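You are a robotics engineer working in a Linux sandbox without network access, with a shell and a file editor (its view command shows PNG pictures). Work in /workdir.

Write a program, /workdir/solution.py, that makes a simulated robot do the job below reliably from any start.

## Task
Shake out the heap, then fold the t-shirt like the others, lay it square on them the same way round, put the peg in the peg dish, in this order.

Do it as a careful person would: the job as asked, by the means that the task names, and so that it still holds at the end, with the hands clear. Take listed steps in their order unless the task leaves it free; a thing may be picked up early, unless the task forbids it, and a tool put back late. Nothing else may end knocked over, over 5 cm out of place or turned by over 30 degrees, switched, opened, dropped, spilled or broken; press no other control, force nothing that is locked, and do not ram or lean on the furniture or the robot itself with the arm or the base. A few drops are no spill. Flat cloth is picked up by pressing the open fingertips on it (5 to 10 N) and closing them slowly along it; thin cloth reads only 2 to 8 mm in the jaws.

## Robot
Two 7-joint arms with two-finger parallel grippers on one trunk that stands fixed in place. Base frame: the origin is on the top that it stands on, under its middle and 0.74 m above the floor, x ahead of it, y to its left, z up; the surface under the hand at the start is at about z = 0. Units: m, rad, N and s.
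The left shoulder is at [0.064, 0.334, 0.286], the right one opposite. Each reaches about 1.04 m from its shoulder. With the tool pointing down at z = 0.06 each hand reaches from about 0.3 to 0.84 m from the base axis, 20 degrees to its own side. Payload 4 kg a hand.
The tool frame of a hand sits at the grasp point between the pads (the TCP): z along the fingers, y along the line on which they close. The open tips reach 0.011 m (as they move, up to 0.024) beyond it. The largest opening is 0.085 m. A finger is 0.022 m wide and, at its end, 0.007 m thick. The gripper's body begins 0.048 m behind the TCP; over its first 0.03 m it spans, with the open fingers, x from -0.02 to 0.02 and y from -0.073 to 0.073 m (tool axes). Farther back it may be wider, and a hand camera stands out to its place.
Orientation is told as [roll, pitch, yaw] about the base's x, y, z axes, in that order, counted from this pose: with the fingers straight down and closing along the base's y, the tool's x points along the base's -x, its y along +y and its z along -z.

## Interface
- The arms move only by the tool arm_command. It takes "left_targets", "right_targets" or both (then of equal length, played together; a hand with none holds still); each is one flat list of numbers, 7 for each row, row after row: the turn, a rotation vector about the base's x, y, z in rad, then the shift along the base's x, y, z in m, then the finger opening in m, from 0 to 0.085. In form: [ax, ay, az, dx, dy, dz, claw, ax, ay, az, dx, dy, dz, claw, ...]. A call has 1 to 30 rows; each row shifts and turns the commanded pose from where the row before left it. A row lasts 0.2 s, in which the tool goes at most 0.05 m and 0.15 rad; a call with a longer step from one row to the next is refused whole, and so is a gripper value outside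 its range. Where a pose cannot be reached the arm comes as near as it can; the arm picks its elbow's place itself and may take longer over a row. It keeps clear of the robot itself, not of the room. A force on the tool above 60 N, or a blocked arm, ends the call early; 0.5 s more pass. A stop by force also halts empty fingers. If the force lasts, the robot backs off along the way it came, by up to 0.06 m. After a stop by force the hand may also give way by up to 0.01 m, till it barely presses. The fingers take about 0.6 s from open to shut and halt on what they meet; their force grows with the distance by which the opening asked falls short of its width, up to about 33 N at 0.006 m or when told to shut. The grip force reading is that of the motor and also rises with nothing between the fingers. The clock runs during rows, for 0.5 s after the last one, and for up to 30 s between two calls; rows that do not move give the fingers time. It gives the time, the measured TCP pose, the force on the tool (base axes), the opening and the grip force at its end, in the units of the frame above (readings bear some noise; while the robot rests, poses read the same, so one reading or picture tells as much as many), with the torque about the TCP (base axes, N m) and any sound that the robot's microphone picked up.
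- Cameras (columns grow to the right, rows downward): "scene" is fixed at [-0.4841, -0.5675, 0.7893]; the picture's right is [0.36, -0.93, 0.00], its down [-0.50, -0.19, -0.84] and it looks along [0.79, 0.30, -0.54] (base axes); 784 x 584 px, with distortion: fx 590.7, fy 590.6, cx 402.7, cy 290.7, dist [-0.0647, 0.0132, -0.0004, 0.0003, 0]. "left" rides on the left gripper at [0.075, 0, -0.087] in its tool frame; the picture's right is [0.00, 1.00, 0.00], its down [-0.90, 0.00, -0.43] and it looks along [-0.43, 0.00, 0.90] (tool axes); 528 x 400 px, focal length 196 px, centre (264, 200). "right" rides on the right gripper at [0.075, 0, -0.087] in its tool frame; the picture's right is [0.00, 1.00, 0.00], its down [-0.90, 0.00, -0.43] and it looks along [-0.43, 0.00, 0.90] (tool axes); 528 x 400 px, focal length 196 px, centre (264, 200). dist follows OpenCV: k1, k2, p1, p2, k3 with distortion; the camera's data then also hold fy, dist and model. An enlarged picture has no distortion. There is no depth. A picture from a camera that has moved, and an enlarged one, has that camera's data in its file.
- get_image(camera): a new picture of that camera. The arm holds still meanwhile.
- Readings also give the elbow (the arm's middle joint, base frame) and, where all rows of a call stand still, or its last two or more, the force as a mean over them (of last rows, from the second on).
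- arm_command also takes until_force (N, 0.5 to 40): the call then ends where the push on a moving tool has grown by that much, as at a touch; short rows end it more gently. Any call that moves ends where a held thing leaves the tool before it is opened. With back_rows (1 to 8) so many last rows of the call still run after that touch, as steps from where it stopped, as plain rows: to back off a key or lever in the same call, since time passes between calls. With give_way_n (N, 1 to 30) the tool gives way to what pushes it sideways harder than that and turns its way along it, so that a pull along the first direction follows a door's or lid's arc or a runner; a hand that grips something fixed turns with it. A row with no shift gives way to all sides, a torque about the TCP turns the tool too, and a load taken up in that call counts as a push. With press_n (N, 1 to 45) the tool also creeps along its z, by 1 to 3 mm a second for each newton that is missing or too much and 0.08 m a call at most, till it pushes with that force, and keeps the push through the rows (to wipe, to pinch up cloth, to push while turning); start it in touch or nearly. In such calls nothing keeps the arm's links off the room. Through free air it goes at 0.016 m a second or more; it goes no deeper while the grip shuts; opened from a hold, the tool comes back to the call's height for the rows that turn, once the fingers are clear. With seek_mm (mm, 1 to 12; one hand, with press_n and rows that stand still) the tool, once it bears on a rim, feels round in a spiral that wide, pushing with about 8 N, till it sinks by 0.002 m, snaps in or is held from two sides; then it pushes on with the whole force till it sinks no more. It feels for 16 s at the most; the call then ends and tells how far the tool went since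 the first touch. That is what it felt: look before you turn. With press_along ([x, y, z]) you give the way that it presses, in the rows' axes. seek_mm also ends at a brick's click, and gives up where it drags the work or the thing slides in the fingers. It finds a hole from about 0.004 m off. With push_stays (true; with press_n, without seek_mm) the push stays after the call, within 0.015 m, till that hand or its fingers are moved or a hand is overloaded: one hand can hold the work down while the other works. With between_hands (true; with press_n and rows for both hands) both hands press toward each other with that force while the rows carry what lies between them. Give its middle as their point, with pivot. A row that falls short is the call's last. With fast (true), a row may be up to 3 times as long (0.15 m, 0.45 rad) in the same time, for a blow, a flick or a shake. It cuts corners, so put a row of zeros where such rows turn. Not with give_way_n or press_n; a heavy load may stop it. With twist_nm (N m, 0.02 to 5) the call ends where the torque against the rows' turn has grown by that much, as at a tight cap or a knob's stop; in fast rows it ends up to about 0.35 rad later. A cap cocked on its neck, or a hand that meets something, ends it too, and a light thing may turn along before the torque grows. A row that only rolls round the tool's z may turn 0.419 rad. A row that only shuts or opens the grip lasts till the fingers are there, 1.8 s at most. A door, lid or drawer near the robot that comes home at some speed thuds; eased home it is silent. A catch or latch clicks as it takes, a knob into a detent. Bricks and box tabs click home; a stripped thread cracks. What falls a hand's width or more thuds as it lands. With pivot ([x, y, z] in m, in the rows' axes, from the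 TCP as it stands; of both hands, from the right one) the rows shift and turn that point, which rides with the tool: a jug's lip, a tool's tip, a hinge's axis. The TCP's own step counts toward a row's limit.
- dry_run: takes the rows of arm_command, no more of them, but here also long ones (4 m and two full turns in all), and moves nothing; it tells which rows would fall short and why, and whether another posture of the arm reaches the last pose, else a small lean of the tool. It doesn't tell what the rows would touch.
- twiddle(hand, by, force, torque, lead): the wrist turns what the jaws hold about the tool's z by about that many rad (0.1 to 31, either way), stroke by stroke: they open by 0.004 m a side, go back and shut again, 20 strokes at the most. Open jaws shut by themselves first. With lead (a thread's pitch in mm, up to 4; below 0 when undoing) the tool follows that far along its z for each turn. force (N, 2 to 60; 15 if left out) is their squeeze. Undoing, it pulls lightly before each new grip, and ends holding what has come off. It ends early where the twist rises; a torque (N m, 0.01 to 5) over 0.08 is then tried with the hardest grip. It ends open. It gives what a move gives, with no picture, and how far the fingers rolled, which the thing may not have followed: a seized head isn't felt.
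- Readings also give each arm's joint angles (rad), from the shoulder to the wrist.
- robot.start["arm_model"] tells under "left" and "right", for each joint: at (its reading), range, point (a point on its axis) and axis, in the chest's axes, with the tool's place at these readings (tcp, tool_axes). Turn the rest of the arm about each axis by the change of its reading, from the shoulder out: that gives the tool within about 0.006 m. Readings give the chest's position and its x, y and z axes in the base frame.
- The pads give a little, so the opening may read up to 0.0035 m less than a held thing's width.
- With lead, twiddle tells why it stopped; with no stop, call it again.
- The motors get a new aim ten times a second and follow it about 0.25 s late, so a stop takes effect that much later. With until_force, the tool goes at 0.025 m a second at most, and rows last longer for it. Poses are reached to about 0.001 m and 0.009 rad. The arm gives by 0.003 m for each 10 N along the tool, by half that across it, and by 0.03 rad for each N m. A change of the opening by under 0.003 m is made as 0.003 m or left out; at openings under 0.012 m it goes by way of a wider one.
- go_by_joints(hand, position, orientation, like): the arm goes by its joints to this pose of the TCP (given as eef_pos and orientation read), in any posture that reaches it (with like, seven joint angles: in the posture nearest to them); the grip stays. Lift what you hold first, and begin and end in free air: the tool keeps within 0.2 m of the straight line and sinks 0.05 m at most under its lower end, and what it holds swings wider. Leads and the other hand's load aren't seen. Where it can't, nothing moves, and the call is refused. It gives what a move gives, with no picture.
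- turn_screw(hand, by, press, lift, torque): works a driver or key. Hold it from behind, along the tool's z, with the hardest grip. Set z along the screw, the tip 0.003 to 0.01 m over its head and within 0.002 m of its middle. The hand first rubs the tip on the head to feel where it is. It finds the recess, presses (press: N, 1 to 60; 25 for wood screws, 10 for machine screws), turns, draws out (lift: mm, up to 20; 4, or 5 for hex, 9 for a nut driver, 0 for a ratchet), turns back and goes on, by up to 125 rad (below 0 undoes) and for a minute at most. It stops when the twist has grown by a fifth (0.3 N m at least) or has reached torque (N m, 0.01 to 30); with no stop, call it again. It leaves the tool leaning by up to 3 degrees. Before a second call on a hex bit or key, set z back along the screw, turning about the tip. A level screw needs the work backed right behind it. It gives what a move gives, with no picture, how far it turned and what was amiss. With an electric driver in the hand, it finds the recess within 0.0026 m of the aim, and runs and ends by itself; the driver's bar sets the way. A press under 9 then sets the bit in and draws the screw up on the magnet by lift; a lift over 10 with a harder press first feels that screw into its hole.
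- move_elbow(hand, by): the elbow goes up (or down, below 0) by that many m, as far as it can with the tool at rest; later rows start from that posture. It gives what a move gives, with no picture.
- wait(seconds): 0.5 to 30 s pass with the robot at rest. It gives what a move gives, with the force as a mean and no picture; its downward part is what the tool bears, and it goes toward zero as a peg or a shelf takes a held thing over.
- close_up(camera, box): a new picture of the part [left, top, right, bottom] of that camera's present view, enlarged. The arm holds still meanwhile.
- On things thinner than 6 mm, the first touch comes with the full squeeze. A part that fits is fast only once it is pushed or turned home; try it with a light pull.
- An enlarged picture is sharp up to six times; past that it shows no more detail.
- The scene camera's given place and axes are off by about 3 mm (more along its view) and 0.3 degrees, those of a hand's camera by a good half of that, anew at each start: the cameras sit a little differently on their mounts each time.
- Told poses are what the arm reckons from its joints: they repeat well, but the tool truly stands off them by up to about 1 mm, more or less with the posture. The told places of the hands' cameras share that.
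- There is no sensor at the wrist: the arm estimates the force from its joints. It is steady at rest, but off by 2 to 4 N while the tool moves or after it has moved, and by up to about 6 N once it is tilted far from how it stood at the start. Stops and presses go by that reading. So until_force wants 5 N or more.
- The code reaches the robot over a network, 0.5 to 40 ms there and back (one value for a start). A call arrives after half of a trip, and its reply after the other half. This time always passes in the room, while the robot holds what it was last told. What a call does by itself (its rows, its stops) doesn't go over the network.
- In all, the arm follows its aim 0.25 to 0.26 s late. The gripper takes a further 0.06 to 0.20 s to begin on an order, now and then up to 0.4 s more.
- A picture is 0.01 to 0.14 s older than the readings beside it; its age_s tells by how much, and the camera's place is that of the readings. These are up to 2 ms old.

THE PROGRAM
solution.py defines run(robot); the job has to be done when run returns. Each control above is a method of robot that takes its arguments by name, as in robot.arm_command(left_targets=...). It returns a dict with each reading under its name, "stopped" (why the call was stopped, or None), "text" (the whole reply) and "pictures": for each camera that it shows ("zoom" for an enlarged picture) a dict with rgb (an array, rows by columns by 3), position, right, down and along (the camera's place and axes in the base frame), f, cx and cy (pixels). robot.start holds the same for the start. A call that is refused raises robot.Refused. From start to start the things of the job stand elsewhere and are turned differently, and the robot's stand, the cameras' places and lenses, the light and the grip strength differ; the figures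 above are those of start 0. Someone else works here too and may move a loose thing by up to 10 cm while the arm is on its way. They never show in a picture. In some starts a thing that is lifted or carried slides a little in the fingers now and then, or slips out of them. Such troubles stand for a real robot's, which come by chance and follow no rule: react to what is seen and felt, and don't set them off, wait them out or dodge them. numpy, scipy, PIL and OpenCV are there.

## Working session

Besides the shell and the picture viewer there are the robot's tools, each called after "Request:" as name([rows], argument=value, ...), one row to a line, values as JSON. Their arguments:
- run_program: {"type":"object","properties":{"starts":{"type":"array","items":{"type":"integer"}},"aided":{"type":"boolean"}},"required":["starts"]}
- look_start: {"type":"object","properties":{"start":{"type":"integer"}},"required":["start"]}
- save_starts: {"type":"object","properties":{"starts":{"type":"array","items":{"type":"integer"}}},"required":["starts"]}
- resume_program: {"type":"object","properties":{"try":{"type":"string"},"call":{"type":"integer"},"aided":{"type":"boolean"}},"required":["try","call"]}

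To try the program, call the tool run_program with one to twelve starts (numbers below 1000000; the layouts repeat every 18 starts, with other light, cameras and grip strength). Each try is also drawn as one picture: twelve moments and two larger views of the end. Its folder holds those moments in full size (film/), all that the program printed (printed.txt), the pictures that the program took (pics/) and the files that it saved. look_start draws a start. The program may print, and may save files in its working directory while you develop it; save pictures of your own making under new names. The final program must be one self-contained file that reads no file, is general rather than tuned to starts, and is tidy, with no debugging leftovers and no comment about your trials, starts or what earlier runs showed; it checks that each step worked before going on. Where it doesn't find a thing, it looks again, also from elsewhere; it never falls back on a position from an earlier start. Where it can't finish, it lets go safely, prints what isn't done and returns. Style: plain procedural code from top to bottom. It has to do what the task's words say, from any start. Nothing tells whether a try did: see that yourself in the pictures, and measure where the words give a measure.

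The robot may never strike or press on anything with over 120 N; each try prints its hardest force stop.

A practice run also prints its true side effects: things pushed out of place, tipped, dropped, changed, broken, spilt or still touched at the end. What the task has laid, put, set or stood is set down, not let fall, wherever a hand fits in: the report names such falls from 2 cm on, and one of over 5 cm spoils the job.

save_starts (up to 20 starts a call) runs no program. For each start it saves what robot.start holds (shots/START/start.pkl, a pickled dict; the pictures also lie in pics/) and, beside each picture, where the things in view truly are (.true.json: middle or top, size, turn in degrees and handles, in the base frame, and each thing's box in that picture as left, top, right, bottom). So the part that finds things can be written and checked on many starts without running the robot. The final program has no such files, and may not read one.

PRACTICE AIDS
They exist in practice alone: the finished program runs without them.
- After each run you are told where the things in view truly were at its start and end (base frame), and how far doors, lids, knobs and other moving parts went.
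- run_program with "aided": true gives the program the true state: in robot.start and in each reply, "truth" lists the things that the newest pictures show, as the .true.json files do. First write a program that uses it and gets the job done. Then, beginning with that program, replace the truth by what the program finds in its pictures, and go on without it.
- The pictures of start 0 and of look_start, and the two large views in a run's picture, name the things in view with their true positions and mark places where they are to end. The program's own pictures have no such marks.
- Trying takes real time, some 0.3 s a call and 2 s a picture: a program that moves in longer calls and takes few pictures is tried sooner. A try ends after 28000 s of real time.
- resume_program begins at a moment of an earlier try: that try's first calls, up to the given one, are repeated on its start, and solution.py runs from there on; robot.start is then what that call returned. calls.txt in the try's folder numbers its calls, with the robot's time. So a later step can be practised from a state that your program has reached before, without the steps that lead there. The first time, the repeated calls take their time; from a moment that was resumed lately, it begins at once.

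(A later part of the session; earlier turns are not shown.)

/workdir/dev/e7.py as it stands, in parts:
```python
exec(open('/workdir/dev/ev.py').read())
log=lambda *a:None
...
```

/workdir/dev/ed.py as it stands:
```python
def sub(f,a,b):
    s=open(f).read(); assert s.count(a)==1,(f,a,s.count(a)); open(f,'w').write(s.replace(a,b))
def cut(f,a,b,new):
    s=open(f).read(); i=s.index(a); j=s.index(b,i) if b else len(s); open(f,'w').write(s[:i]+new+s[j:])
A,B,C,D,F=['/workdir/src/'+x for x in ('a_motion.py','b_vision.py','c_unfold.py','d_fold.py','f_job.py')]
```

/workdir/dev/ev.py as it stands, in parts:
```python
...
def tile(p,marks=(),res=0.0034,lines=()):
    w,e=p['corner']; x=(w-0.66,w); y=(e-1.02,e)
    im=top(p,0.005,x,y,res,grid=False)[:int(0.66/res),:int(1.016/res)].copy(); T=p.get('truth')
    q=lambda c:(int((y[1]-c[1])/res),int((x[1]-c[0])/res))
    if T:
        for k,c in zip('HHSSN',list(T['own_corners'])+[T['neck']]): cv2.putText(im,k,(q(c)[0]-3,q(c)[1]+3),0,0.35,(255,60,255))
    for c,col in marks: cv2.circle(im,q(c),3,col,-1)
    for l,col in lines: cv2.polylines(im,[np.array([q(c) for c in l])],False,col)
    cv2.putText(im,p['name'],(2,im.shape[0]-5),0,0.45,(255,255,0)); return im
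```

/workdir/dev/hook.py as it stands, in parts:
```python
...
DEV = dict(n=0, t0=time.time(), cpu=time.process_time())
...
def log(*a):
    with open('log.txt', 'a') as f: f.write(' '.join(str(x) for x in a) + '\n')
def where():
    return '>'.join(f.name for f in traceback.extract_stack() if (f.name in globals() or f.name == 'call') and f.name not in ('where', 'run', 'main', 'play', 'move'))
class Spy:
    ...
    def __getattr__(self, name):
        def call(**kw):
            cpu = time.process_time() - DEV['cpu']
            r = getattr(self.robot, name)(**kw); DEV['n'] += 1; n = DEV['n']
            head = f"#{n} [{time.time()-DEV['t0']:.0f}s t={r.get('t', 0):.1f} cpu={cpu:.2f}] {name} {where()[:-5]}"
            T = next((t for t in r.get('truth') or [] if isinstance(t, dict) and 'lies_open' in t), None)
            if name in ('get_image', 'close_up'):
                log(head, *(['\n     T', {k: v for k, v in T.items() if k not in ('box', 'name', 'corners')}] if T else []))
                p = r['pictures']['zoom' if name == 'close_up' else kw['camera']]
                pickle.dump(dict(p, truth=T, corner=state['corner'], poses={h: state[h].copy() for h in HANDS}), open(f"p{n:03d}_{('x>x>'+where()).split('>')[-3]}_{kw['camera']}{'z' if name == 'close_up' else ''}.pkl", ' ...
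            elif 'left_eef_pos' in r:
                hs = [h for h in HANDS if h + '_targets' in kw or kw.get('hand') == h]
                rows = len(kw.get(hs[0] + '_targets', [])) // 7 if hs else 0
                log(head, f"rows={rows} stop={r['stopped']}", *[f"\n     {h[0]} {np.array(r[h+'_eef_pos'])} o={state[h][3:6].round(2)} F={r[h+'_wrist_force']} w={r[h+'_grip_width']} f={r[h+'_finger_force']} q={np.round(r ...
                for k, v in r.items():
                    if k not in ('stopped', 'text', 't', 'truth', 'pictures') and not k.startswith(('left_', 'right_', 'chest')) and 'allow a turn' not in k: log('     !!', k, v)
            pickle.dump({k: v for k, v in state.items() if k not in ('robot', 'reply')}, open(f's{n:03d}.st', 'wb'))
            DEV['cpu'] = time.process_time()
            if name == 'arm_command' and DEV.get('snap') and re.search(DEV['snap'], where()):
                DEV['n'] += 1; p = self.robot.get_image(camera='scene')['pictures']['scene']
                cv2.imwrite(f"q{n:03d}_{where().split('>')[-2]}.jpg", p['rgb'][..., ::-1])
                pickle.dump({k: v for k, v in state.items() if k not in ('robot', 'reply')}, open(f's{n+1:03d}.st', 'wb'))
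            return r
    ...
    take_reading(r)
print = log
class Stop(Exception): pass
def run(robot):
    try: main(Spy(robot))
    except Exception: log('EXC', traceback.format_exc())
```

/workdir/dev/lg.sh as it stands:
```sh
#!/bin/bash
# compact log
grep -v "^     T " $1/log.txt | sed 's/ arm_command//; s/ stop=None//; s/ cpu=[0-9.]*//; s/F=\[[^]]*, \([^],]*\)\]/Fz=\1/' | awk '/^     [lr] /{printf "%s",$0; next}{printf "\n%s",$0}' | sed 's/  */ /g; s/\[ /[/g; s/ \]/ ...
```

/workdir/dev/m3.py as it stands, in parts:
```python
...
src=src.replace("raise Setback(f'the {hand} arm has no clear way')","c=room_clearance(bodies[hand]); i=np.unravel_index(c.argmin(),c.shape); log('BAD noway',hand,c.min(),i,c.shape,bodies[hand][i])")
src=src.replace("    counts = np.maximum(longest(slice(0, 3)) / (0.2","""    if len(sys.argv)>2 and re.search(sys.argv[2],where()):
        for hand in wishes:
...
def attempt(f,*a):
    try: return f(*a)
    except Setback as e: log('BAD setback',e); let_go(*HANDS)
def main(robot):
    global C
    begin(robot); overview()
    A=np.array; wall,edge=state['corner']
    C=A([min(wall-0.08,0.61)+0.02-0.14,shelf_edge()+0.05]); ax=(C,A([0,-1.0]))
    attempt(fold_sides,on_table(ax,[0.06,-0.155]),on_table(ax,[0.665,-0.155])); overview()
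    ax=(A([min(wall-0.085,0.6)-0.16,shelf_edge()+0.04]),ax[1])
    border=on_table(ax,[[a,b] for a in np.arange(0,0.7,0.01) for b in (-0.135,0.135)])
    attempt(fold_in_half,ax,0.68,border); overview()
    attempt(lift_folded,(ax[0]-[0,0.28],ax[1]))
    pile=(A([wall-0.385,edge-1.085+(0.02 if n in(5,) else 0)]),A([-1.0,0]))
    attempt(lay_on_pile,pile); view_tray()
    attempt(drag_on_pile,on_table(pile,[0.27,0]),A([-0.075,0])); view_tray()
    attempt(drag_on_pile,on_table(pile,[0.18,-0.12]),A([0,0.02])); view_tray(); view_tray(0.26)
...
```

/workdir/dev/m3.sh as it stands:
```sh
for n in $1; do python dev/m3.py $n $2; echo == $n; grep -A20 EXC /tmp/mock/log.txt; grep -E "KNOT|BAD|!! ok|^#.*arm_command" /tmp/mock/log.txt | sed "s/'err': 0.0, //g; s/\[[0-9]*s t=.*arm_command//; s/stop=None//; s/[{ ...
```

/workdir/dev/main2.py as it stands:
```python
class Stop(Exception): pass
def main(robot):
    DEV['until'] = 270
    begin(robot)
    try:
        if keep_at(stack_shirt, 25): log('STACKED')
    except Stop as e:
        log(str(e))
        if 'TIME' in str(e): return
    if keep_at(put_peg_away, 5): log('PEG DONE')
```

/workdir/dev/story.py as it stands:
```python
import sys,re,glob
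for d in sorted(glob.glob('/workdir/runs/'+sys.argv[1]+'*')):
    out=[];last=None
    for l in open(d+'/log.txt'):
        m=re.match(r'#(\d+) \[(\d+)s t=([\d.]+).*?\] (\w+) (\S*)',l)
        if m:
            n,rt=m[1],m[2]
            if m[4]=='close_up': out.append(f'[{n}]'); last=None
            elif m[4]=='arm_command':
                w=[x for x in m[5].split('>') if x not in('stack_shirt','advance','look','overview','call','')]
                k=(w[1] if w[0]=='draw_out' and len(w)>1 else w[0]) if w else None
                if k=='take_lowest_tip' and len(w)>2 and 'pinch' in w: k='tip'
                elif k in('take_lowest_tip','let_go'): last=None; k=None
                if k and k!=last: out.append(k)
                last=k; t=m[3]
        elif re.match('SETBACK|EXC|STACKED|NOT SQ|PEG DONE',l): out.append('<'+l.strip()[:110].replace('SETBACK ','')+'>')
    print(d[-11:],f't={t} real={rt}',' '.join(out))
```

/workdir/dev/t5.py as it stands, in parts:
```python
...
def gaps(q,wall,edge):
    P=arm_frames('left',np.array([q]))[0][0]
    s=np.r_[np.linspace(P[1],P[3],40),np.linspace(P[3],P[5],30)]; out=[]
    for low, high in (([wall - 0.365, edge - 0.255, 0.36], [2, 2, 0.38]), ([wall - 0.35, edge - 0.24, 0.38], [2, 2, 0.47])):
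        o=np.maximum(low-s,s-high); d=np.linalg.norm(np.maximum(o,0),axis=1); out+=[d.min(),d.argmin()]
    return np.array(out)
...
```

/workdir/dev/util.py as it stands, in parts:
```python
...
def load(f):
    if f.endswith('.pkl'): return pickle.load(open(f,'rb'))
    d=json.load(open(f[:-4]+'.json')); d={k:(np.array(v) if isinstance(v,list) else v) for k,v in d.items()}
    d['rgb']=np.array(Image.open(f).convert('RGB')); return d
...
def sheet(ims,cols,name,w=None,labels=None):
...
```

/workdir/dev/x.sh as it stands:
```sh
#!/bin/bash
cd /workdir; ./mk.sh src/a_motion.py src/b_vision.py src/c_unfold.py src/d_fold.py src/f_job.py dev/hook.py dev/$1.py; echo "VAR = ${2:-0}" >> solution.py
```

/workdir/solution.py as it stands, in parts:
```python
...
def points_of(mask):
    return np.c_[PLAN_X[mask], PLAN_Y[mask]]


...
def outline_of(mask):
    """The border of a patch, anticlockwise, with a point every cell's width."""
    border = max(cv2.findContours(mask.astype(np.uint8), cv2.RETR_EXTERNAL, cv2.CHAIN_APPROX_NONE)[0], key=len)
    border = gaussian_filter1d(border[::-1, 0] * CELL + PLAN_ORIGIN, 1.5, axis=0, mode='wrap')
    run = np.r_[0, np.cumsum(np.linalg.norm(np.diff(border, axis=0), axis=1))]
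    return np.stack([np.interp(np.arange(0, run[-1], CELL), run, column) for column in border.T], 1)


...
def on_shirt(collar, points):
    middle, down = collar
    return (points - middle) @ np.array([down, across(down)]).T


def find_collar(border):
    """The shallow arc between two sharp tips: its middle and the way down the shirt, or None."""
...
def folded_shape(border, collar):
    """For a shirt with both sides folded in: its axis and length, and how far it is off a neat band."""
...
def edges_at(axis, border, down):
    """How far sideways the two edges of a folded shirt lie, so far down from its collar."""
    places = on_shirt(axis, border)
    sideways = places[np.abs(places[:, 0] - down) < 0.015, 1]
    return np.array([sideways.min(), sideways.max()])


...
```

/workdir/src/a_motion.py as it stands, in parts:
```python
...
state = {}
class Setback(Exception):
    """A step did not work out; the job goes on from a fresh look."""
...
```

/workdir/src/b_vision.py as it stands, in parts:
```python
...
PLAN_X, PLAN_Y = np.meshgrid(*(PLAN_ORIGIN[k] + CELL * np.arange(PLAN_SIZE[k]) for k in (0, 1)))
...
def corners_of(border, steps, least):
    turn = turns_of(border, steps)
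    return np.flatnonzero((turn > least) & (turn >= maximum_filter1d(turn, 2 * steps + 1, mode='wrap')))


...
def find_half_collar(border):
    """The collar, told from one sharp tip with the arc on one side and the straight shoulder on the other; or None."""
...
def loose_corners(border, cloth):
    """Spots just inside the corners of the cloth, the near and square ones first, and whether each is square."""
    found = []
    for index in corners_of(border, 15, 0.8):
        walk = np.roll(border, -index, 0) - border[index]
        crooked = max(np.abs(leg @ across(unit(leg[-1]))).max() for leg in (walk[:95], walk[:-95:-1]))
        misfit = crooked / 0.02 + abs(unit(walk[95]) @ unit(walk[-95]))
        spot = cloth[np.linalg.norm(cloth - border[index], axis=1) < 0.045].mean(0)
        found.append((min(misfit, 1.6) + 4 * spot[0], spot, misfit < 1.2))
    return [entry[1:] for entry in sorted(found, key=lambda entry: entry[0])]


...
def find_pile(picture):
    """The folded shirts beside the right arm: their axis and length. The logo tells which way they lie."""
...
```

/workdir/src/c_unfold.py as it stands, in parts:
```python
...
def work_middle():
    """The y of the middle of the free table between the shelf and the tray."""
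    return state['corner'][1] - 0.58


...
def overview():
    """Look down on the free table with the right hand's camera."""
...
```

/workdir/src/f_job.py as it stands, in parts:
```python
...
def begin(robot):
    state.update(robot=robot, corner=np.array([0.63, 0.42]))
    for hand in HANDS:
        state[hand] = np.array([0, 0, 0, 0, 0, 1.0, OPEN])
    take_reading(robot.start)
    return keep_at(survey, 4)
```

View /workdir/v/a.png

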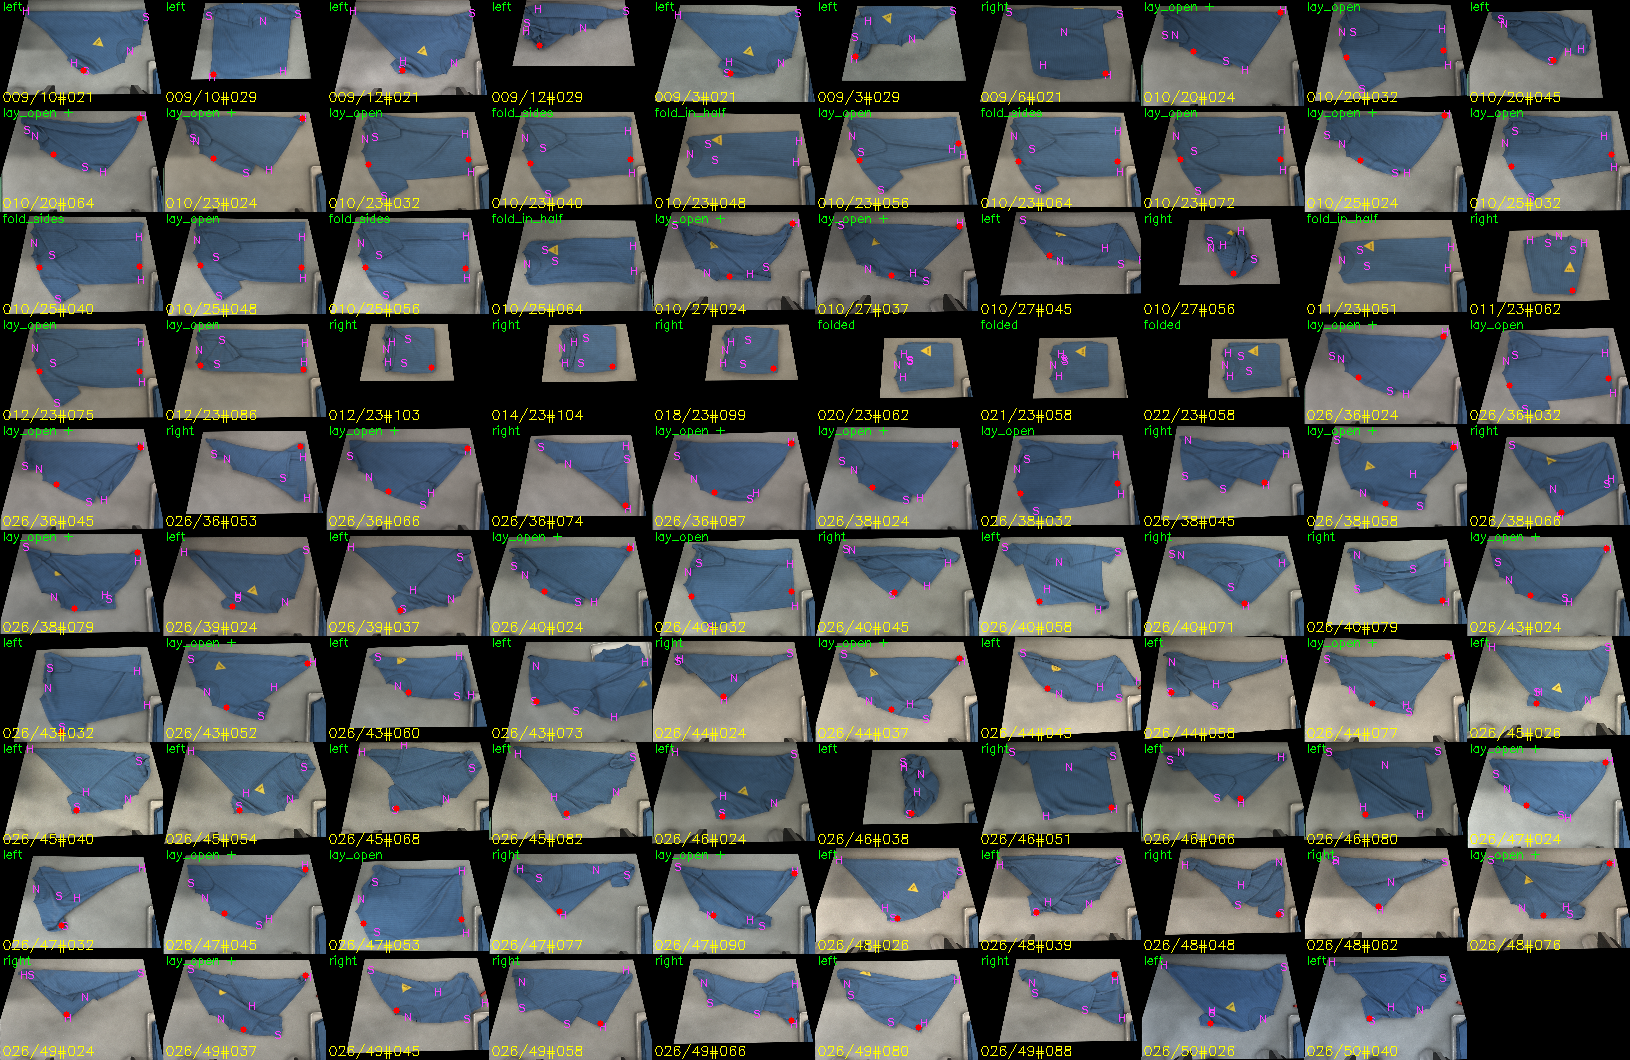

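```bash
cd /workdir; python - <<'EOF'
exec(open('dev/ed.py').read())
sub(B,"for index in corners_of(border, 15, 0.8):\n        walk","for index in corners_of(border, 22, 1.15):\n        walk")
M='dev/m3.py'
sub(M,'''src=src.replace("    counts = np''','''src=src.replace("raise Setback('the arms would meet')","log('BAD meet',gaps.min(),np.unravel_index(gaps.argmin(),gaps.shape),where())")
src=src.replace("    counts = np''')
cut(M,"def main(robot):","    C=A(",'''def find_pile(p): state['tray']=state['corner']-[0.36,0.925]; return True
find_room_corner=(lambda f: lambda p: f(p) if p else np.array([0.64,0.43]))(find_room_corner)
def shirt_mask(p,z=0): return np.hypot(PLAN_X-TIP[0],PLAN_Y-TIP[1])<0.03
def main(robot):
    global C,TIP
    begin(robot); overview()
    A=np.array; wall,edge=state['corner']; far=min(wall-0.08,0.61)
    TIP=A([0.47,work_middle()-0.12])
    attempt(hang_again,'left',A([far-0.41,edge-0.45])); overview()
    TIP=A([0.48,work_middle()+0.12])
    attempt(hang_again,'right',A([far-0.36,edge-0.75])); overview()
    attempt(lay_open,A([far-0.01,edge-0.85]),A([far-0.33,edge-0.37]),0.6,True); overview()
    attempt(lay_open,A([far-0.3,edge-0.89]),A([far-0.31,edge-0.29]),0.6,False); overview()
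''')
EOF
bash dev/m3.sh "0 1 5 9 14" xxx "BAD|==|swing"; bash dev/lg.sh /tmp/mock "lay_out" | sed 's/Fz=[^q]*//g; s/!!.*//; s/rows.* r \[/ r [/' | cut -c1-150
```

```text
== 0
== 1
#4 overview rows=5 !! ok dt=2.3 arm=0.151 left room 0.171, j6 1.668, lim 0.206, right room 0.212, j6 1.636, lim 0.189 !! ok swing 2.18 e=0.000 
== 5
== 9
#4 overview rows=7 !! ok dt=2.1 arm=0.155 left room 0.083, j6 1.836, lim 0.152, right room 0.192, j6 1.775, lim 0.129 !! ok swing 0.61 e=0.000 
#17 overview rows=7 !! ok dt=1.9 arm=0.187 left room 0.043, j6 0.601, lim 0.336, right room 0.029, j6 0.666, lim 0.274 !! ok swing 0.73 e=0.000 
#30 overview rows=6 !! ok dt=2.4 arm=0.205 left room 0.047, j6 0.598, lim 0.393, right room 0.028, j6 0.535, lim 0.268 !! ok swing 0.84 e=0.000 
#38 overview rows=6 !! ok dt=1.7 arm=0.236 left room 0.062, j6 0.634, lim 0.495, right room 0.029, j6 0.657, lim 0.271 !! ok swing 0.96 e=0.000 
#46 overview rows=7 !! ok dt=1.9 arm=0.156 left room 0.055, j6 0.898, lim 0.225, right room 0.029, j6 0.774, lim 0.273 !! ok swing 0.66 e=0.000 
== 14
#4 overview rows=7 !! ok dt=2.2 arm=0.269 left room 0.103, j6 1.416, lim 0.551, right room 0.212, j6 1.641, lim 0.148 !! ok swing 1.56 e=0.000 
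#29 overview rows=6 !! ok dt=2.4 arm=0.167 left room 0.044, j6 0.785, lim 0.248, right room 0.028, j6 0.595, lim 0.265 !! ok swing 0.69 e=0.000 
#37 overview rows=6 !! ok dt=1.7 arm=0.159 left room 0.058, j6 0.981, lim 0.24, right room 0.029, j6 0.763, lim 0.269 !! ok swing 0.85 e=0.000 
#45 overview rows=6 !! ok dt=1.7 arm=0.240 left room 0.066, j6 0.612, lim 0.505, right room 0.029, j6 0.786, lim 0.27 !! ok swing 1.02 e=0.000 
#54 overview rows=7 !! ok dt=1.9 arm=0.280 left room 0.088, j6 0.727, lim 0.285, right room 0.147, j6 0.959, lim 0.273 !! ok swing 1.10 e=0.000 
#14 [1s t=30.9] attempt>hang_again>draw_out>lay_out  r [0.232 -0.562 0.47] o=[-0.1 0.17 2.09] q=[-0.19 -0.08 0.56 1.41 0.17 1.8 -0.73]
#15 [1s t=34.2] attempt>hang_again>draw_out>lay_out  r [0.608 -0.437 0.03] o=[-0.09 -0.09 1.64] q=[-0.17 0.91 0.22 1.41 -0.45 0.91 -0.96]
#16 [1s t=35.9] attempt>hang_again>draw_out>lay_out>let_go  r [0.606 -0.446 0.082] o=[0.03 0.18 1.57] q=[-0.17 0.83 0.25 1.38 -0.42 1.02 -0.99]
#26 [2s t=59.4] attempt>hang_again>draw_out>lay_out  r [0.232 -0.562 0.47] o=[0.01 -0.05 3.78] q=[-0.06 -0.11 0.35 1.53 0.47 1.77 1.46]
#27 [2s t=62.7] attempt>hang_again>draw_out>lay_out  r [0.608 -0.437 0.03] o=[-0.23 -0.36 4.11] q=[-0.14 0.86 0.05 1.49 0.02 0.74 1.73]
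#28 [2s t=64.4] attempt>hang_again>draw_out>lay_out>let_go  r [0.606 -0.434 0.083] o=[0.04 -0.06 4.71] q=[-0.13 0.77 0.05 1.47 0.02 0.85 1.73]
#34 [3s t=77.4] attempt>lay_open>lay_out  r [0.33 -0.452 0.693] o=[0.14 -0.21 2.16] q=[-0.19 -0.2 0.63 0.97 -0.55 1.86 -0.86]
#35 [3s t=81.1] attempt>lay_open>lay_out  r [0.608 -0.437 0.03] o=[0.75 0.16 1.74] q=[-0.12 0.89 0.24 1.45 -0.39 0.85 -1.04]
#36 [3s t=82.8] attempt>lay_open>lay_out>let_go  r [0.606 -0.442 0.083] o=[0.03 0.1 1.57] q=[-0.11 0.81 0.27 1.42 -0.36 0.96 -1.06]
#42 [3s t=95.0] attempt>lay_open>lay_out  r [0.326 -0.452 0.595] o=[-0.01 0.11 1.59] q=[-0.6 -0.27 0.25 1.33 -0.46 1.69 -0.55]
#43 [4s t=98.5] attempt>lay_open>lay_out  r [0.608 -0.437 0.03] o=[0.63 0.09 1.88] q=[-0.28 0.91 0.07 1.41 -0.37 0.89 -1.]
#44 [4s t=100.2] attempt>lay_open>lay_out>let_go  r [0.606 -0.448 0.082] o=[0.05 0.22 1.57] q=[-0.29 0.83 0.09 1.38 -0.35 1. -1.02]
```

```bash
cd /workdir; python - <<'EOF'
exec(open('dev/ed.py').read())
H='dev/hook.py'
sub(H," o={state[h][3:6].round(2)}"," o={Rotation.from_euler('xyz', r[h+'_orientation']).apply([0,0,-1])[:2].round(2)}")
sub(H,"print = log\n","""print = log
def take_reading(reply, inner=take_reading):
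    inner(reply)
    pickle.dump({k: v for k, v in state.items() if k not in ('robot', 'reply')}, open(f"s{DEV['n']:03d}.st", 'wb'))
""")
sub('dev/main2.py',"    begin(robot)","    DEV['snap'] = 'fold_sides$|fold_sides>call|lay_on_pile>call|lift_folded>call'\n    begin(robot)")
EOF
cat > dev/e8.py <<'EOF'
exec(open('/workdir/dev/ev.py').read())
ims=[]
for f in sys.argv[1:]:
    p=load(f); state['corner']=p['corner']; state['tray']=p['corner']-[0.36,0.925]; m=shirt_mask(p); b=outline_of(m); c=find_collar(b) or find_half_collar(b)
    q=points_of(m); lo,hi=q.min(0)-0.03,q.max(0)+0.03
    im=top(p,0.005,(lo[0],hi[0]),(lo[1],hi[1]),0.0015,grid=False); im=np.clip((im.astype(float)-np.median(top(p,0.005,*[(v-0.05,v+0.05) for v in q.mean(0)],0.002,False),axis=(0,1)))*2.2+[70,100,140],0,255).astype('u1')
    name=f.split('/')[-2].replace('_start','/')+'#'+f.split('/p')[-1][:3]; cv2.putText(im,name,(2,12),0,0.45,(255,0,0)); T=p.get('truth')
    if T:
        for k,x in zip('HHSSN',list(T['own_corners'])+[T['neck']]): cv2.putText(im,k,(int((hi[1]-x[1])/0.0015)-3,int((hi[0]-x[0])/0.0015)+3),0,0.35,(255,60,255))
    ims.append(im)
    if c:
        ax,L,fl=folded_shape(b,c); print(name,f'L={L:.3f} flaw={fl:.3f} off={on_shirt(ax,c[0])[1]:.3f}',' '.join('%.0f/%.0f'%tuple(1000*edges_at(ax,b,a*L)) for a in (0.12,0.3,0.5,0.7,0.88)),'top',T and T['top_z'])
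sheet(ims,min(len(ims),3 if max(i.shape[1] for i in ims)>350 else 5),'/workdir/v/a.png')
EOF
python dev/e8.py runs/010_start23/p048* runs/010_start25/p064* runs/011_start23/p051* runs/020_start23/p062* runs/021_start23/p058* runs/022_start23/p058*; bash dev/x.sh main2; python -c "import ast;ast.parse(open('solution.py').read())"
```

```text
010/23#048 L=0.683 flaw=0.021 off=0.005 -137/120 -124/126 -128/134 -134/135 -144/137 top 0.029
010/25#064 L=0.684 flaw=0.014 off=-0.007 -142/132 -133/131 -132/141 -132/135 -142/137 top 0.034
011/23#051 L=0.682 flaw=0.021 off=0.005 -137/120 -124/126 -128/134 -134/135 -144/138 top 0.029
020/23#062 L=0.363 flaw=0.012 off=0.009 -157/136 -150/152 -145/147 -142/144 -138/138 top 0.042
021/23#058 L=0.360 flaw=0.017 off=0.010 -158/136 -155/152 -146/150 -144/149 -140/138 top 0.047
022/23#058 L=0.357 flaw=0.014 off=0.011 -153/152 -153/151 -145/147 -139/142 -136/134 top 0.037
```

View /workdir/v/a.png

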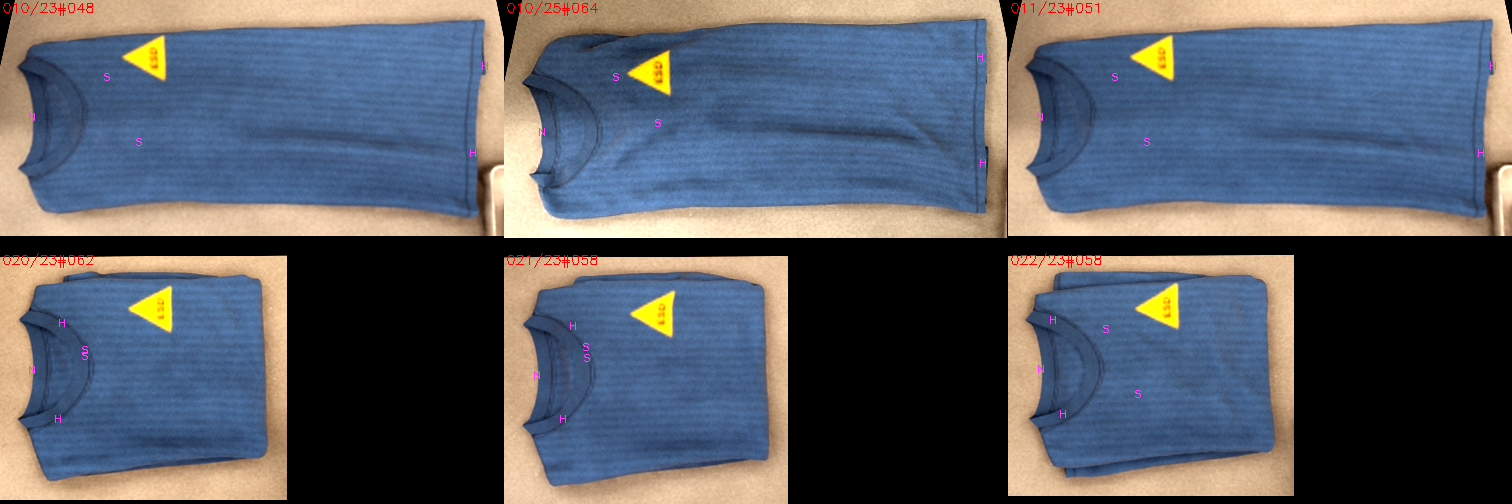

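Request:
run_program(starts=[54,55,56,57,59,60,62,63,64,69,70,71], aided=true)

```text
start 54: the program ran to its end; ended at 282 s after 102 calls; force stops 0; side effects: none; picture: runs/027_start54/film.png
truly, at the start (base frame, m): blue work t-shirt middle [0.169, -0.135, 0.041], its own corners (two of the hem, then the upper outer ends) [[0.074, -0.147, 0.009], [0.177, -0.113, 0.001], [0.082, -0.242, 0.008], [0.095, -0.071, 0.001]], the middle of its top edge [0.275, -0.169, 0.004], 12% lying open; peg middle [0.498, -0.551, 0.009], turned 123.0 degrees; peg dish top [0.485, -0.714, 0.004], turned -112.0 degrees; peg dish middle [0.485, -0.714, 0.015], turned -112.0 degrees; folded work t-shirt middle [0.164, -0.662, 0.033], turned -92.0 degrees; folded work t-shirt middle [0.178, -0.662, 0.013], turned -93.0 degrees; shirt tray middle [0.169, -0.661, 0.013], turned -92.0 degrees
truly, at the end (base frame, m): blue work t-shirt middle [0.486, -0.104, 0.008], its own corners (two of the hem, then the upper outer ends) [[0.398, -0.476, 0.002], [0.605, -0.4, 0.022], [0.436, 0.059, 0.009], [0.26, 0.021, 0.001]], the middle of its top edge [0.505, 0.209, 0.002], 66% lying open; peg middle [0.498, -0.551, 0.009], turned 123.0 degrees; peg dish top [0.485, -0.714, 0.004], turned -112.0 degrees; laundry tote middle [0.517, 0.355, 0.423], turned -95.0 degrees

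start 55: the program ran to its end; ended at 272 s after 105 calls; force stops 0; side effects: none; picture: runs/027_start55/film.png
truly, at the start (base frame, m): blue work t-shirt middle [0.169, -0.035, 0.041], its own corners (two of the hem, then the upper outer ends) [[0.074, -0.047, 0.009], [0.177, -0.013, 0.001], [0.082, -0.142, 0.008], [0.094, 0.029, 0.001]], the middle of its top edge [0.275, -0.069, 0.004], 12% lying open; peg middle [0.437, -0.465, 0.009], turned -126.0 degrees; peg dish top [0.523, -0.579, 0.004], turned -96.0 degrees; folded work t-shirt middle [0.165, -0.577, 0.033], turned -91.0 degrees; folded work t-shirt middle [0.18, -0.575, 0.013], turned -92.0 degrees; peg dish middle [0.523, -0.579, 0.015], turned -96.0 degrees; shirt tray middle [0.171, -0.575, 0.013], turned -91.0 degrees
truly, at the end (base frame, m): blue work t-shirt middle [0.448, -0.137, 0.013], its own corners (two of the hem, then the upper outer ends) [[0.363, 0.021, 0.004], [0.541, 0.003, 0.004], [0.404, -0.093, 0.005], [0.488, -0.076, 0.018]], the middle of its top edge [0.449, 0.034, 0.002], 28% lying open; peg middle [0.437, -0.465, 0.009], turned -126.0 degrees; peg dish top [0.523, -0.579, 0.004], turned -96.0 degrees

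start 56: the program ran to its end; ended at 302 s after 111 calls; force stops 0; side effects: none; picture: runs/027_start56/film.png
truly, at the start (base frame, m): blue work t-shirt middle [0.169, -0.085, 0.041], its own corners (two of the hem, then the upper outer ends) [[0.074, -0.097, 0.009], [0.177, -0.063, 0.001], [0.082, -0.192, 0.008], [0.095, -0.021, 0.001]], the middle of its top edge [0.275, -0.119, 0.004], 12% lying open; peg middle [0.52, -0.538, 0.009], turned 91.0 degrees; peg dish top [0.479, -0.676, 0.004], turned -89.0 degrees; peg dish middle [0.479, -0.676, 0.015], turned -89.0 degrees
truly, at the end (base frame, m): blue work t-shirt middle [0.495, -0.036, 0.007], its own corners (two of the hem, then the upper outer ends) [[0.328, -0.146, 0.019], [0.619, -0.415, 0.001], [0.244, -0.17, 0.001], [0.587, 0.316, 0.008]], the middle of its top edge [0.367, 0.186, 0.003], 57% lying open; peg middle [0.52, -0.538, 0.009], turned 91.0 degrees; peg dish top [0.479, -0.676, 0.004], turned -89.0 degrees; laundry tote middle [0.527, 0.397, 0.423], turned -90.0 degrees

start 57: the program ran to its end; ended at 280 s after 100 calls; force stops 0; side effects: none; picture: runs/027_start57/film.png
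truly, at the start (base frame, m): blue work t-shirt middle [0.181, -0.165, 0.041], its own corners (two of the hem, then the upper outer ends) [[0.276, -0.153, 0.009], [0.173, -0.187, 0.001], [0.268, -0.058, 0.008], [0.256, -0.229, 0.001]], the middle of its top edge [0.076, -0.131, 0.004], 12% lying open; peg middle [0.474, -0.557, 0.009], turned 62.0 degrees; peg dish top [0.509, -0.672, 0.004], turned -106.0 degrees; peg dish middle [0.509, -0.672, 0.015], turned -106.0 degrees
truly, at the end (base frame, m): blue work t-shirt middle [0.498, -0.039, 0.014], its own corners (two of the hem, then the upper outer ends) [[0.406, -0.086, 0.019], [0.625, -0.435, 0.015], [0.431, 0.07, 0.017], [0.265, 0.1, 0.004]], the middle of its top edge [0.5, 0.213, 0.002], 35% lying open; peg middle [0.474, -0.557, 0.009], turned 62.0 degrees; peg dish top [0.509, -0.672, 0.004], turned -106.0 degrees; laundry tote middle [0.51, 0.355, 0.423], turned -90.0 degrees

start 59: the program ran to its end; ended at 271 s after 96 calls; force stops 0; side effects: none; picture: runs/027_start59/film.png
truly, at the start (base frame, m): blue work t-shirt middle [0.169, -0.085, 0.041], its own corners (two of the hem, then the upper outer ends) [[0.074, -0.097, 0.009], [0.177, -0.063, 0.001], [0.082, -0.192, 0.008], [0.095, -0.021, 0.001]], the middle of its top edge [0.274, -0.119, 0.004], 12% lying open; peg middle [0.449, -0.557, 0.009], turned -61.0 degrees; peg dish top [0.498, -0.689, 0.004], turned -61.0 degrees; peg dish middle [0.498, -0.689, 0.015], turned -61.0 degrees; folded work t-shirt middle [0.175, -0.601, 0.033], turned -86.0 degrees; folded work t-shirt middle [0.188, -0.593, 0.013], turned -88.0 degrees; shirt tray middle [0.18, -0.598, 0.013], turned -87.0 degrees
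truly, at the end (base frame, m): blue work t-shirt middle [0.485, -0.01, 0.009], its own corners (two of the hem, then the upper outer ends) [[0.619, -0.393, 0.002], [0.256, -0.179, 0.002], [0.476, 0.269, 0.009], [0.308, -0.058, 0.001]], the middle of its top edge [0.519, 0.243, 0.002], 48% lying open; peg middle [0.449, -0.557, 0.009], turned -61.0 degrees; peg dish top [0.498, -0.689, 0.004], turned -61.0 degrees; laundry tote middle [0.521, 0.405, 0.423], turned -93.0 degrees

start 60: the program ran to its end; ended at 286 s after 99 calls; force stops 0; side effects: none; picture: runs/027_start60/film.png
truly, at the start (base frame, m): blue work t-shirt middle [0.181, -0.065, 0.041], its own corners (two of the hem, then the upper outer ends) [[0.276, -0.053, 0.009], [0.173, -0.087, 0.001], [0.268, 0.042, 0.008], [0.256, -0.129, 0.001]], the middle of its top edge [0.075, -0.031, 0.004], 12% lying open; peg middle [0.458, -0.476, 0.009], turned 65.0 degrees; peg dish top [0.519, -0.608, 0.004], turned -118.0 degrees; peg dish middle [0.519, -0.608, 0.015], turned -118.0 degrees; folded work t-shirt middle [0.167, -0.575, 0.033], turned -92.0 degrees; folded work t-shirt middle [0.182, -0.576, 0.013], turned -94.0 degrees; shirt tray middle [0.172, -0.574, 0.013], turned -93.0 degrees
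truly, at the end (base frame, m): blue work t-shirt middle [0.539, -0.038, 0.012], its own corners (two of the hem, then the upper outer ends) [[0.304, -0.067, 0.002], [0.6, -0.339, 0.02], [0.626, -0.331, 0.014], [0.596, 0.357, 0.015]], the middle of its top edge [0.486, 0.011, 0.03], 35% lying open; peg middle [0.458, -0.476, 0.009], turned 65.0 degrees; peg dish top [0.519, -0.608, 0.004], turned -118.0 degrees

start 62: the program ran to its end; ended at 286 s after 102 calls; force stops 0; side effects: none; picture: runs/027_start62/film.png
truly, at the start (base frame, m): blue work t-shirt middle [0.181, -0.065, 0.041], its own corners (two of the hem, then the upper outer ends) [[0.276, -0.053, 0.009], [0.173, -0.087, 0.001], [0.268, 0.042, 0.008], [0.256, -0.129, 0.001]], the middle of its top edge [0.075, -0.031, 0.004], 12% lying open; peg middle [0.44, -0.496, 0.009], turned 38.0 degrees; peg dish top [0.493, -0.633, 0.004], turned -104.0 degrees; peg dish middle [0.493, -0.633, 0.015], turned -104.0 degrees; folded work t-shirt middle [0.173, -0.568, 0.033], turned -86.0 degrees; folded work t-shirt middle [0.186, -0.56, 0.013], turned -88.0 degrees; shirt tray middle [0.178, -0.565, 0.013], turned -87.0 degrees
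truly, at the end (base frame, m): blue work t-shirt middle [0.451, 0.019, 0.009], its own corners (two of the hem, then the upper outer ends) [[0.307, -0.33, 0.009], [0.499, -0.319, 0.002], [0.4, 0.175, 0.002], [0.498, 0.206, 0.008]], the middle of its top edge [0.457, 0.321, 0.002], 50% lying open; peg middle [0.44, -0.496, 0.009], turned 38.0 degrees; peg dish top [0.493, -0.633, 0.004], turned -104.0 degrees

start 63: the program ran to its end; ended at 312 s after 127 calls; force stops 0; side effects: none; picture: runs/027_start63/film.png
truly, at the start (base frame, m): blue work t-shirt middle [0.081, -0.165, 0.041], its own corners (two of the hem, then the upper outer ends) [[0.176, -0.153, 0.009], [0.073, -0.187, 0.001], [0.168, -0.058, 0.008], [0.156, -0.229, 0.001]], the middle of its top edge [-0.024, -0.131, 0.004], 12% lying open; peg middle [0.39, -0.601, 0.009], turned -71.0 degrees; peg dish top [0.388, -0.71, 0.004], turned -15.0 degrees; peg dish middle [0.388, -0.71, 0.015], turned -15.0 degrees
truly, at the end (base frame, m): blue work t-shirt middle [0.046, -0.658, 0.056], its own corners (two of the hem, then the upper outer ends) [[0.176, -0.601, 0.047], [0.191, -0.71, 0.05], [0.05, -0.613, 0.048], [0.111, -0.68, 0.055]], the middle of its top edge [0.228, -0.65, 0.049], 28% lying open; peg middle [0.392, -0.711, 0.013], turned -105.0 degrees; peg dish top [0.388, -0.71, 0.004], turned -15.0 degrees; laundry tote middle [0.403, 0.364, 0.423], turned -90.0 degrees; peg dish middle [0.388, -0.71, 0.015], turned -15.0 degrees; folded work t-shirt middle [0.08, -0.652, 0.033], turned -89.0 degrees

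start 64: the program ran to its end; ended at 303 s after 105 calls; force stops 0; side effects: none; picture: runs/027_start64/film.png
truly, at the start (base frame, m): blue work t-shirt middle [0.081, -0.165, 0.041], its own corners (two of the hem, then the upper outer ends) [[0.176, -0.153, 0.009], [0.073, -0.187, 0.001], [0.168, -0.058, 0.008], [0.156, -0.229, 0.001]], the middle of its top edge [-0.025, -0.131, 0.004], 12% lying open; peg middle [0.393, -0.562, 0.009], turned 100.0 degrees; peg dish top [0.378, -0.672, 0.004], turned 91.0 degrees; peg dish middle [0.378, -0.672, 0.015], turned 91.0 degrees; laundry tote middle [0.423, 0.354, 0.423], turned -94.0 degrees
truly, at the end (base frame, m): blue work t-shirt middle [0.449, -0.121, 0.008], its own corners (two of the hem, then the upper outer ends) [[0.234, 0.036, 0.01], [0.274, -0.378, 0.008], [0.572, -0.405, 0.015], [0.57, 0.247, 0.024]], the middle of its top edge [0.447, -0.096, 0.006], 59% lying open; peg middle [0.393, -0.562, 0.009], turned 100.0 degrees; peg dish top [0.378, -0.672, 0.004], turned 91.0 degrees; laundry tote middle [0.429, 0.355, 0.423], turned -93.0 degrees

start 69: the program ran to its end; ended at 308 s after 126 calls; force stops 0; side effects: none; picture: runs/027_start69/film.png
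truly, at the start (base frame, m): blue work t-shirt middle [0.181, -0.115, 0.041], its own corners (two of the hem, then the upper outer ends) [[0.276, -0.103, 0.009], [0.173, -0.137, 0.001], [0.268, -0.008, 0.008], [0.256, -0.179, 0.001]], the middle of its top edge [0.076, -0.081, 0.004], 12% lying open; peg middle [0.461, -0.55, 0.009], turned -90.0 degrees; peg dish top [0.482, -0.673, 0.004], turned -90.0 degrees; peg dish middle [0.482, -0.673, 0.015], turned -90.0 degrees; folded work t-shirt middle [0.163, -0.599, 0.033], turned -91.0 degrees; folded work t-shirt middle [0.178, -0.599, 0.013], turned -93.0 degrees; shirt tray middle [0.169, -0.597, 0.013], turned -92.0 degrees; laundry tote middle [0.508, 0.404, 0.423], turned -92.0 degrees
truly, at the end (base frame, m): blue work t-shirt middle [0.14, -0.615, 0.063], its own corners (two of the hem, then the upper outer ends) [[0.082, -0.657, 0.065], [0.272, -0.717, 0.047], [0.138, -0.58, 0.044], [0.174, -0.586, 0.049]], the middle of its top edge [0.324, -0.639, 0.045], 26% lying open; peg middle [0.48, -0.675, 0.013], turned -179.0 degrees; peg dish top [0.482, -0.673, 0.004], turned -90.0 degrees; laundry tote middle [0.508, 0.404, 0.423], turned -92.0 degrees; peg dish middle [0.482, -0.673, 0.015], turned -90.0 degrees; folded work t-shirt middle [0.164, -0.599, 0.033], turned -91.0 degrees

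start 70: the program ran to its end; ended at 266 s after 117 calls; force stops 0; side effects: none; picture: runs/027_start70/film.png
truly, at the start (base frame, m): blue work t-shirt middle [0.081, -0.165, 0.041], its own corners (two of the hem, then the upper outer ends) [[0.176, -0.153, 0.009], [0.073, -0.187, 0.001], [0.168, -0.058, 0.008], [0.156, -0.229, 0.001]], the middle of its top edge [-0.025, -0.131, 0.004], 12% lying open; peg middle [0.36, -0.555, 0.009], turned -79.0 degrees; peg dish top [0.409, -0.684, 0.004], turned -151.0 degrees; peg dish middle [0.409, -0.684, 0.015], turned -151.0 degrees; laundry tote middle [0.405, 0.355, 0.423], turned -92.0 degrees
truly, at the end (base frame, m): blue work t-shirt middle [0.183, -0.609, 0.051], its own corners (two of the hem, then the upper outer ends) [[0.35, -0.407, 0.008], [0.386, -0.545, 0.029], [0.141, -0.675, 0.05], [0.15, -0.594, 0.06]], the middle of its top edge [0.224, -0.639, 0.053], 33% lying open; peg dish top [0.409, -0.684, 0.004], turned -151.0 degrees; laundry tote middle [0.405, 0.355, 0.423], turned -92.0 degrees; peg dish middle [0.409, -0.684, 0.015], turned -151.0 degrees; folded work t-shirt middle [0.078, -0.649, 0.033], turned -86.0 degrees

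start 71: the program ran to its end; ended at 284 s after 108 calls; force stops 0; side effects: none; picture: runs/027_start71/film.png
truly, at the start (base frame, m): blue work t-shirt middle [0.081, -0.165, 0.041], its own corners (two of the hem, then the upper outer ends) [[0.176, -0.153, 0.009], [0.073, -0.187, 0.001], [0.168, -0.058, 0.008], [0.156, -0.229, 0.001]], the middle of its top edge [-0.024, -0.131, 0.004], 12% lying open; peg middle [0.381, -0.56, 0.009], turned -111.0 degrees; peg dish top [0.41, -0.71, 0.004], turned -15.0 degrees; peg dish middle [0.41, -0.71, 0.015], turned -15.0 degrees; laundry tote middle [0.416, 0.355, 0.423], turned -91.0 degrees; folded work t-shirt middle [0.071, -0.648, 0.033], turned -85.0 degrees
truly, at the end (base frame, m): blue work t-shirt middle [0.396, -0.264, 0.012], its own corners (two of the hem, then the upper outer ends) [[0.33, -0.111, 0.004], [0.471, -0.12, 0.004], [0.315, -0.217, 0.01], [0.452, -0.198, 0.02]], the middle of its top edge [0.411, -0.089, 0.002], 28% lying open; peg middle [0.381, -0.56, 0.009], turned -111.0 degrees; peg dish top [0.41, -0.71, 0.004], turned -15.0 degrees; laundry tote middle [0.422, 0.356, 0.423], turned -90.0 degrees
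```

```bash
cd /workdir; python dev/story.py 027 | sed 's/real=[0-9]* //; s/begin \[[0-9]*\]//; s/take_heap tip tip lay_out/HEAP/; s/hang_again//g; s/lay_open/open/g'; cat > dev/looks.py <<'EOF'
exec(open('/workdir/dev/ev.py').read())
# looks.py name res cols patterns
res,cols=float(sys.argv[2]),int(sys.argv[3]); rows=[]
for d in [d for a in sys.argv[4:] for d in sorted(glob.glob('/workdir/runs/'+a))]:
    ims=[];last=None
    for f in sorted(glob.glob(d+'/p*look_rightz.pkl'))[1:]:
        p=load(f); state['corner']=p['corner']; state['tray']=p['corner']-[0.36,0.925]; m=shirt_mask(p)
        if last is not None and (m^last).sum()<0.03*m.sum(): continue
        last=m; p['name']=d.split('start')[1]+'#'+f.split('/p')[-1][:3]; ims.append(tile(p,res=res))
    if ims: rows+=ims+[0*ims[0]]*(-len(ims)%cols)
sheet(rows,cols,'/workdir/v/'+sys.argv[1]+'.png')
EOF
python dev/looks.py a 0.0052 10 "027_*"
```

```text
027_start54 t=282.2 begin keep_at [6] keep_at [26] keep_at [34] keep_at [47] keep_at [55] keep_at [68] keep_at [81] keep_at [94] keep_at [102] <NOT SQ TIME>
027_start55 t=271.7 begin keep_at [6] keep_at [32] keep_at [40] keep_at [53] keep_at [62] keep_at [70] keep_at [78] keep_at [86] keep_at [98] keep_at [105] <NOT SQ TIME>
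027_start56 t=302.4 begin keep_at [6] keep_at [27] keep_at [35] keep_at [48] keep_at [56] keep_at [69] keep_at [77] keep_at [90] keep_at [98] keep_at [111] <NOT SQ TIME>
027_start57 t=279.9 begin keep_at [6] keep_at [26] keep_at [39] keep_at [52] keep_at [66] keep_at [79] keep_at [92] keep_at [100] <NOT SQ TIME>
027_start59 t=271.0 begin keep_at [6] keep_at [27] keep_at [35] keep_at <stopped in row 11 (right hand): the held thing left the tool; the commanded pose is now the measured o> [46] keep_at [66] keep_at [79] keep_at [92] <the left arm has no clear way> keep_at [96] <NOT SQ TIME>
027_start60 t=286.1 begin keep_at [6] keep_at [26] keep_at [34] keep_at [47] keep_at [60] keep_at [73] keep_at [86] keep_at [99] <NOT SQ TIME>
027_start62 t=285.9 begin keep_at [6] keep_at [26] keep_at [39] keep_at [53] keep_at [66] keep_at [74] keep_at [82] keep_at [90] keep_at [102] <NOT SQ TIME>
027_start63 t=311.7 begin keep_at [7] keep_at [28] keep_at [41] keep_at [56] keep_at [65] keep_at [77] keep_at [84] keep_at [89] keep_at [103] keep_at [110] keep_at [117] <STACKED> keep_at <PEG DONE>
027_start64 t=302.9 begin keep_at [7] keep_at [28] keep_at [42] keep_at [56] keep_at [69] keep_at [78] keep_at [92] keep_at [105] <NOT SQ TIME>
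027_start69 t=307.7 begin keep_at [6] keep_at [26] keep_at [39] keep_at [47] keep_at [55] keep_at [63] keep_at [71] keep_at [83] keep_at [90] keep_at [95] keep_at [109] keep_at [116] <STACKED> keep_at <PEG DONE>
027_start70 t=265.6 begin keep_at [6] keep_at [27] keep_at [41] keep_at <a hand fell short> [46] keep_at [55] keep_at [64] keep_at [77] keep_at [84] keep_at [89] keep_at [103] <NOT SQUARE> keep_at <the peg or its dish is not in sight> <the peg or its dish is not in sight> <the peg or its dish is not in sight> <the peg or its dish is not in sight> <the peg or its dish is not in sight>
027_start71 t=284.0 begin keep_at [7] keep_at [27] keep_at [41] keep_at [56] keep_at [70] keep_at [79] keep_at [88] keep_at [101] keep_at [108] <NOT SQ TIME>
```

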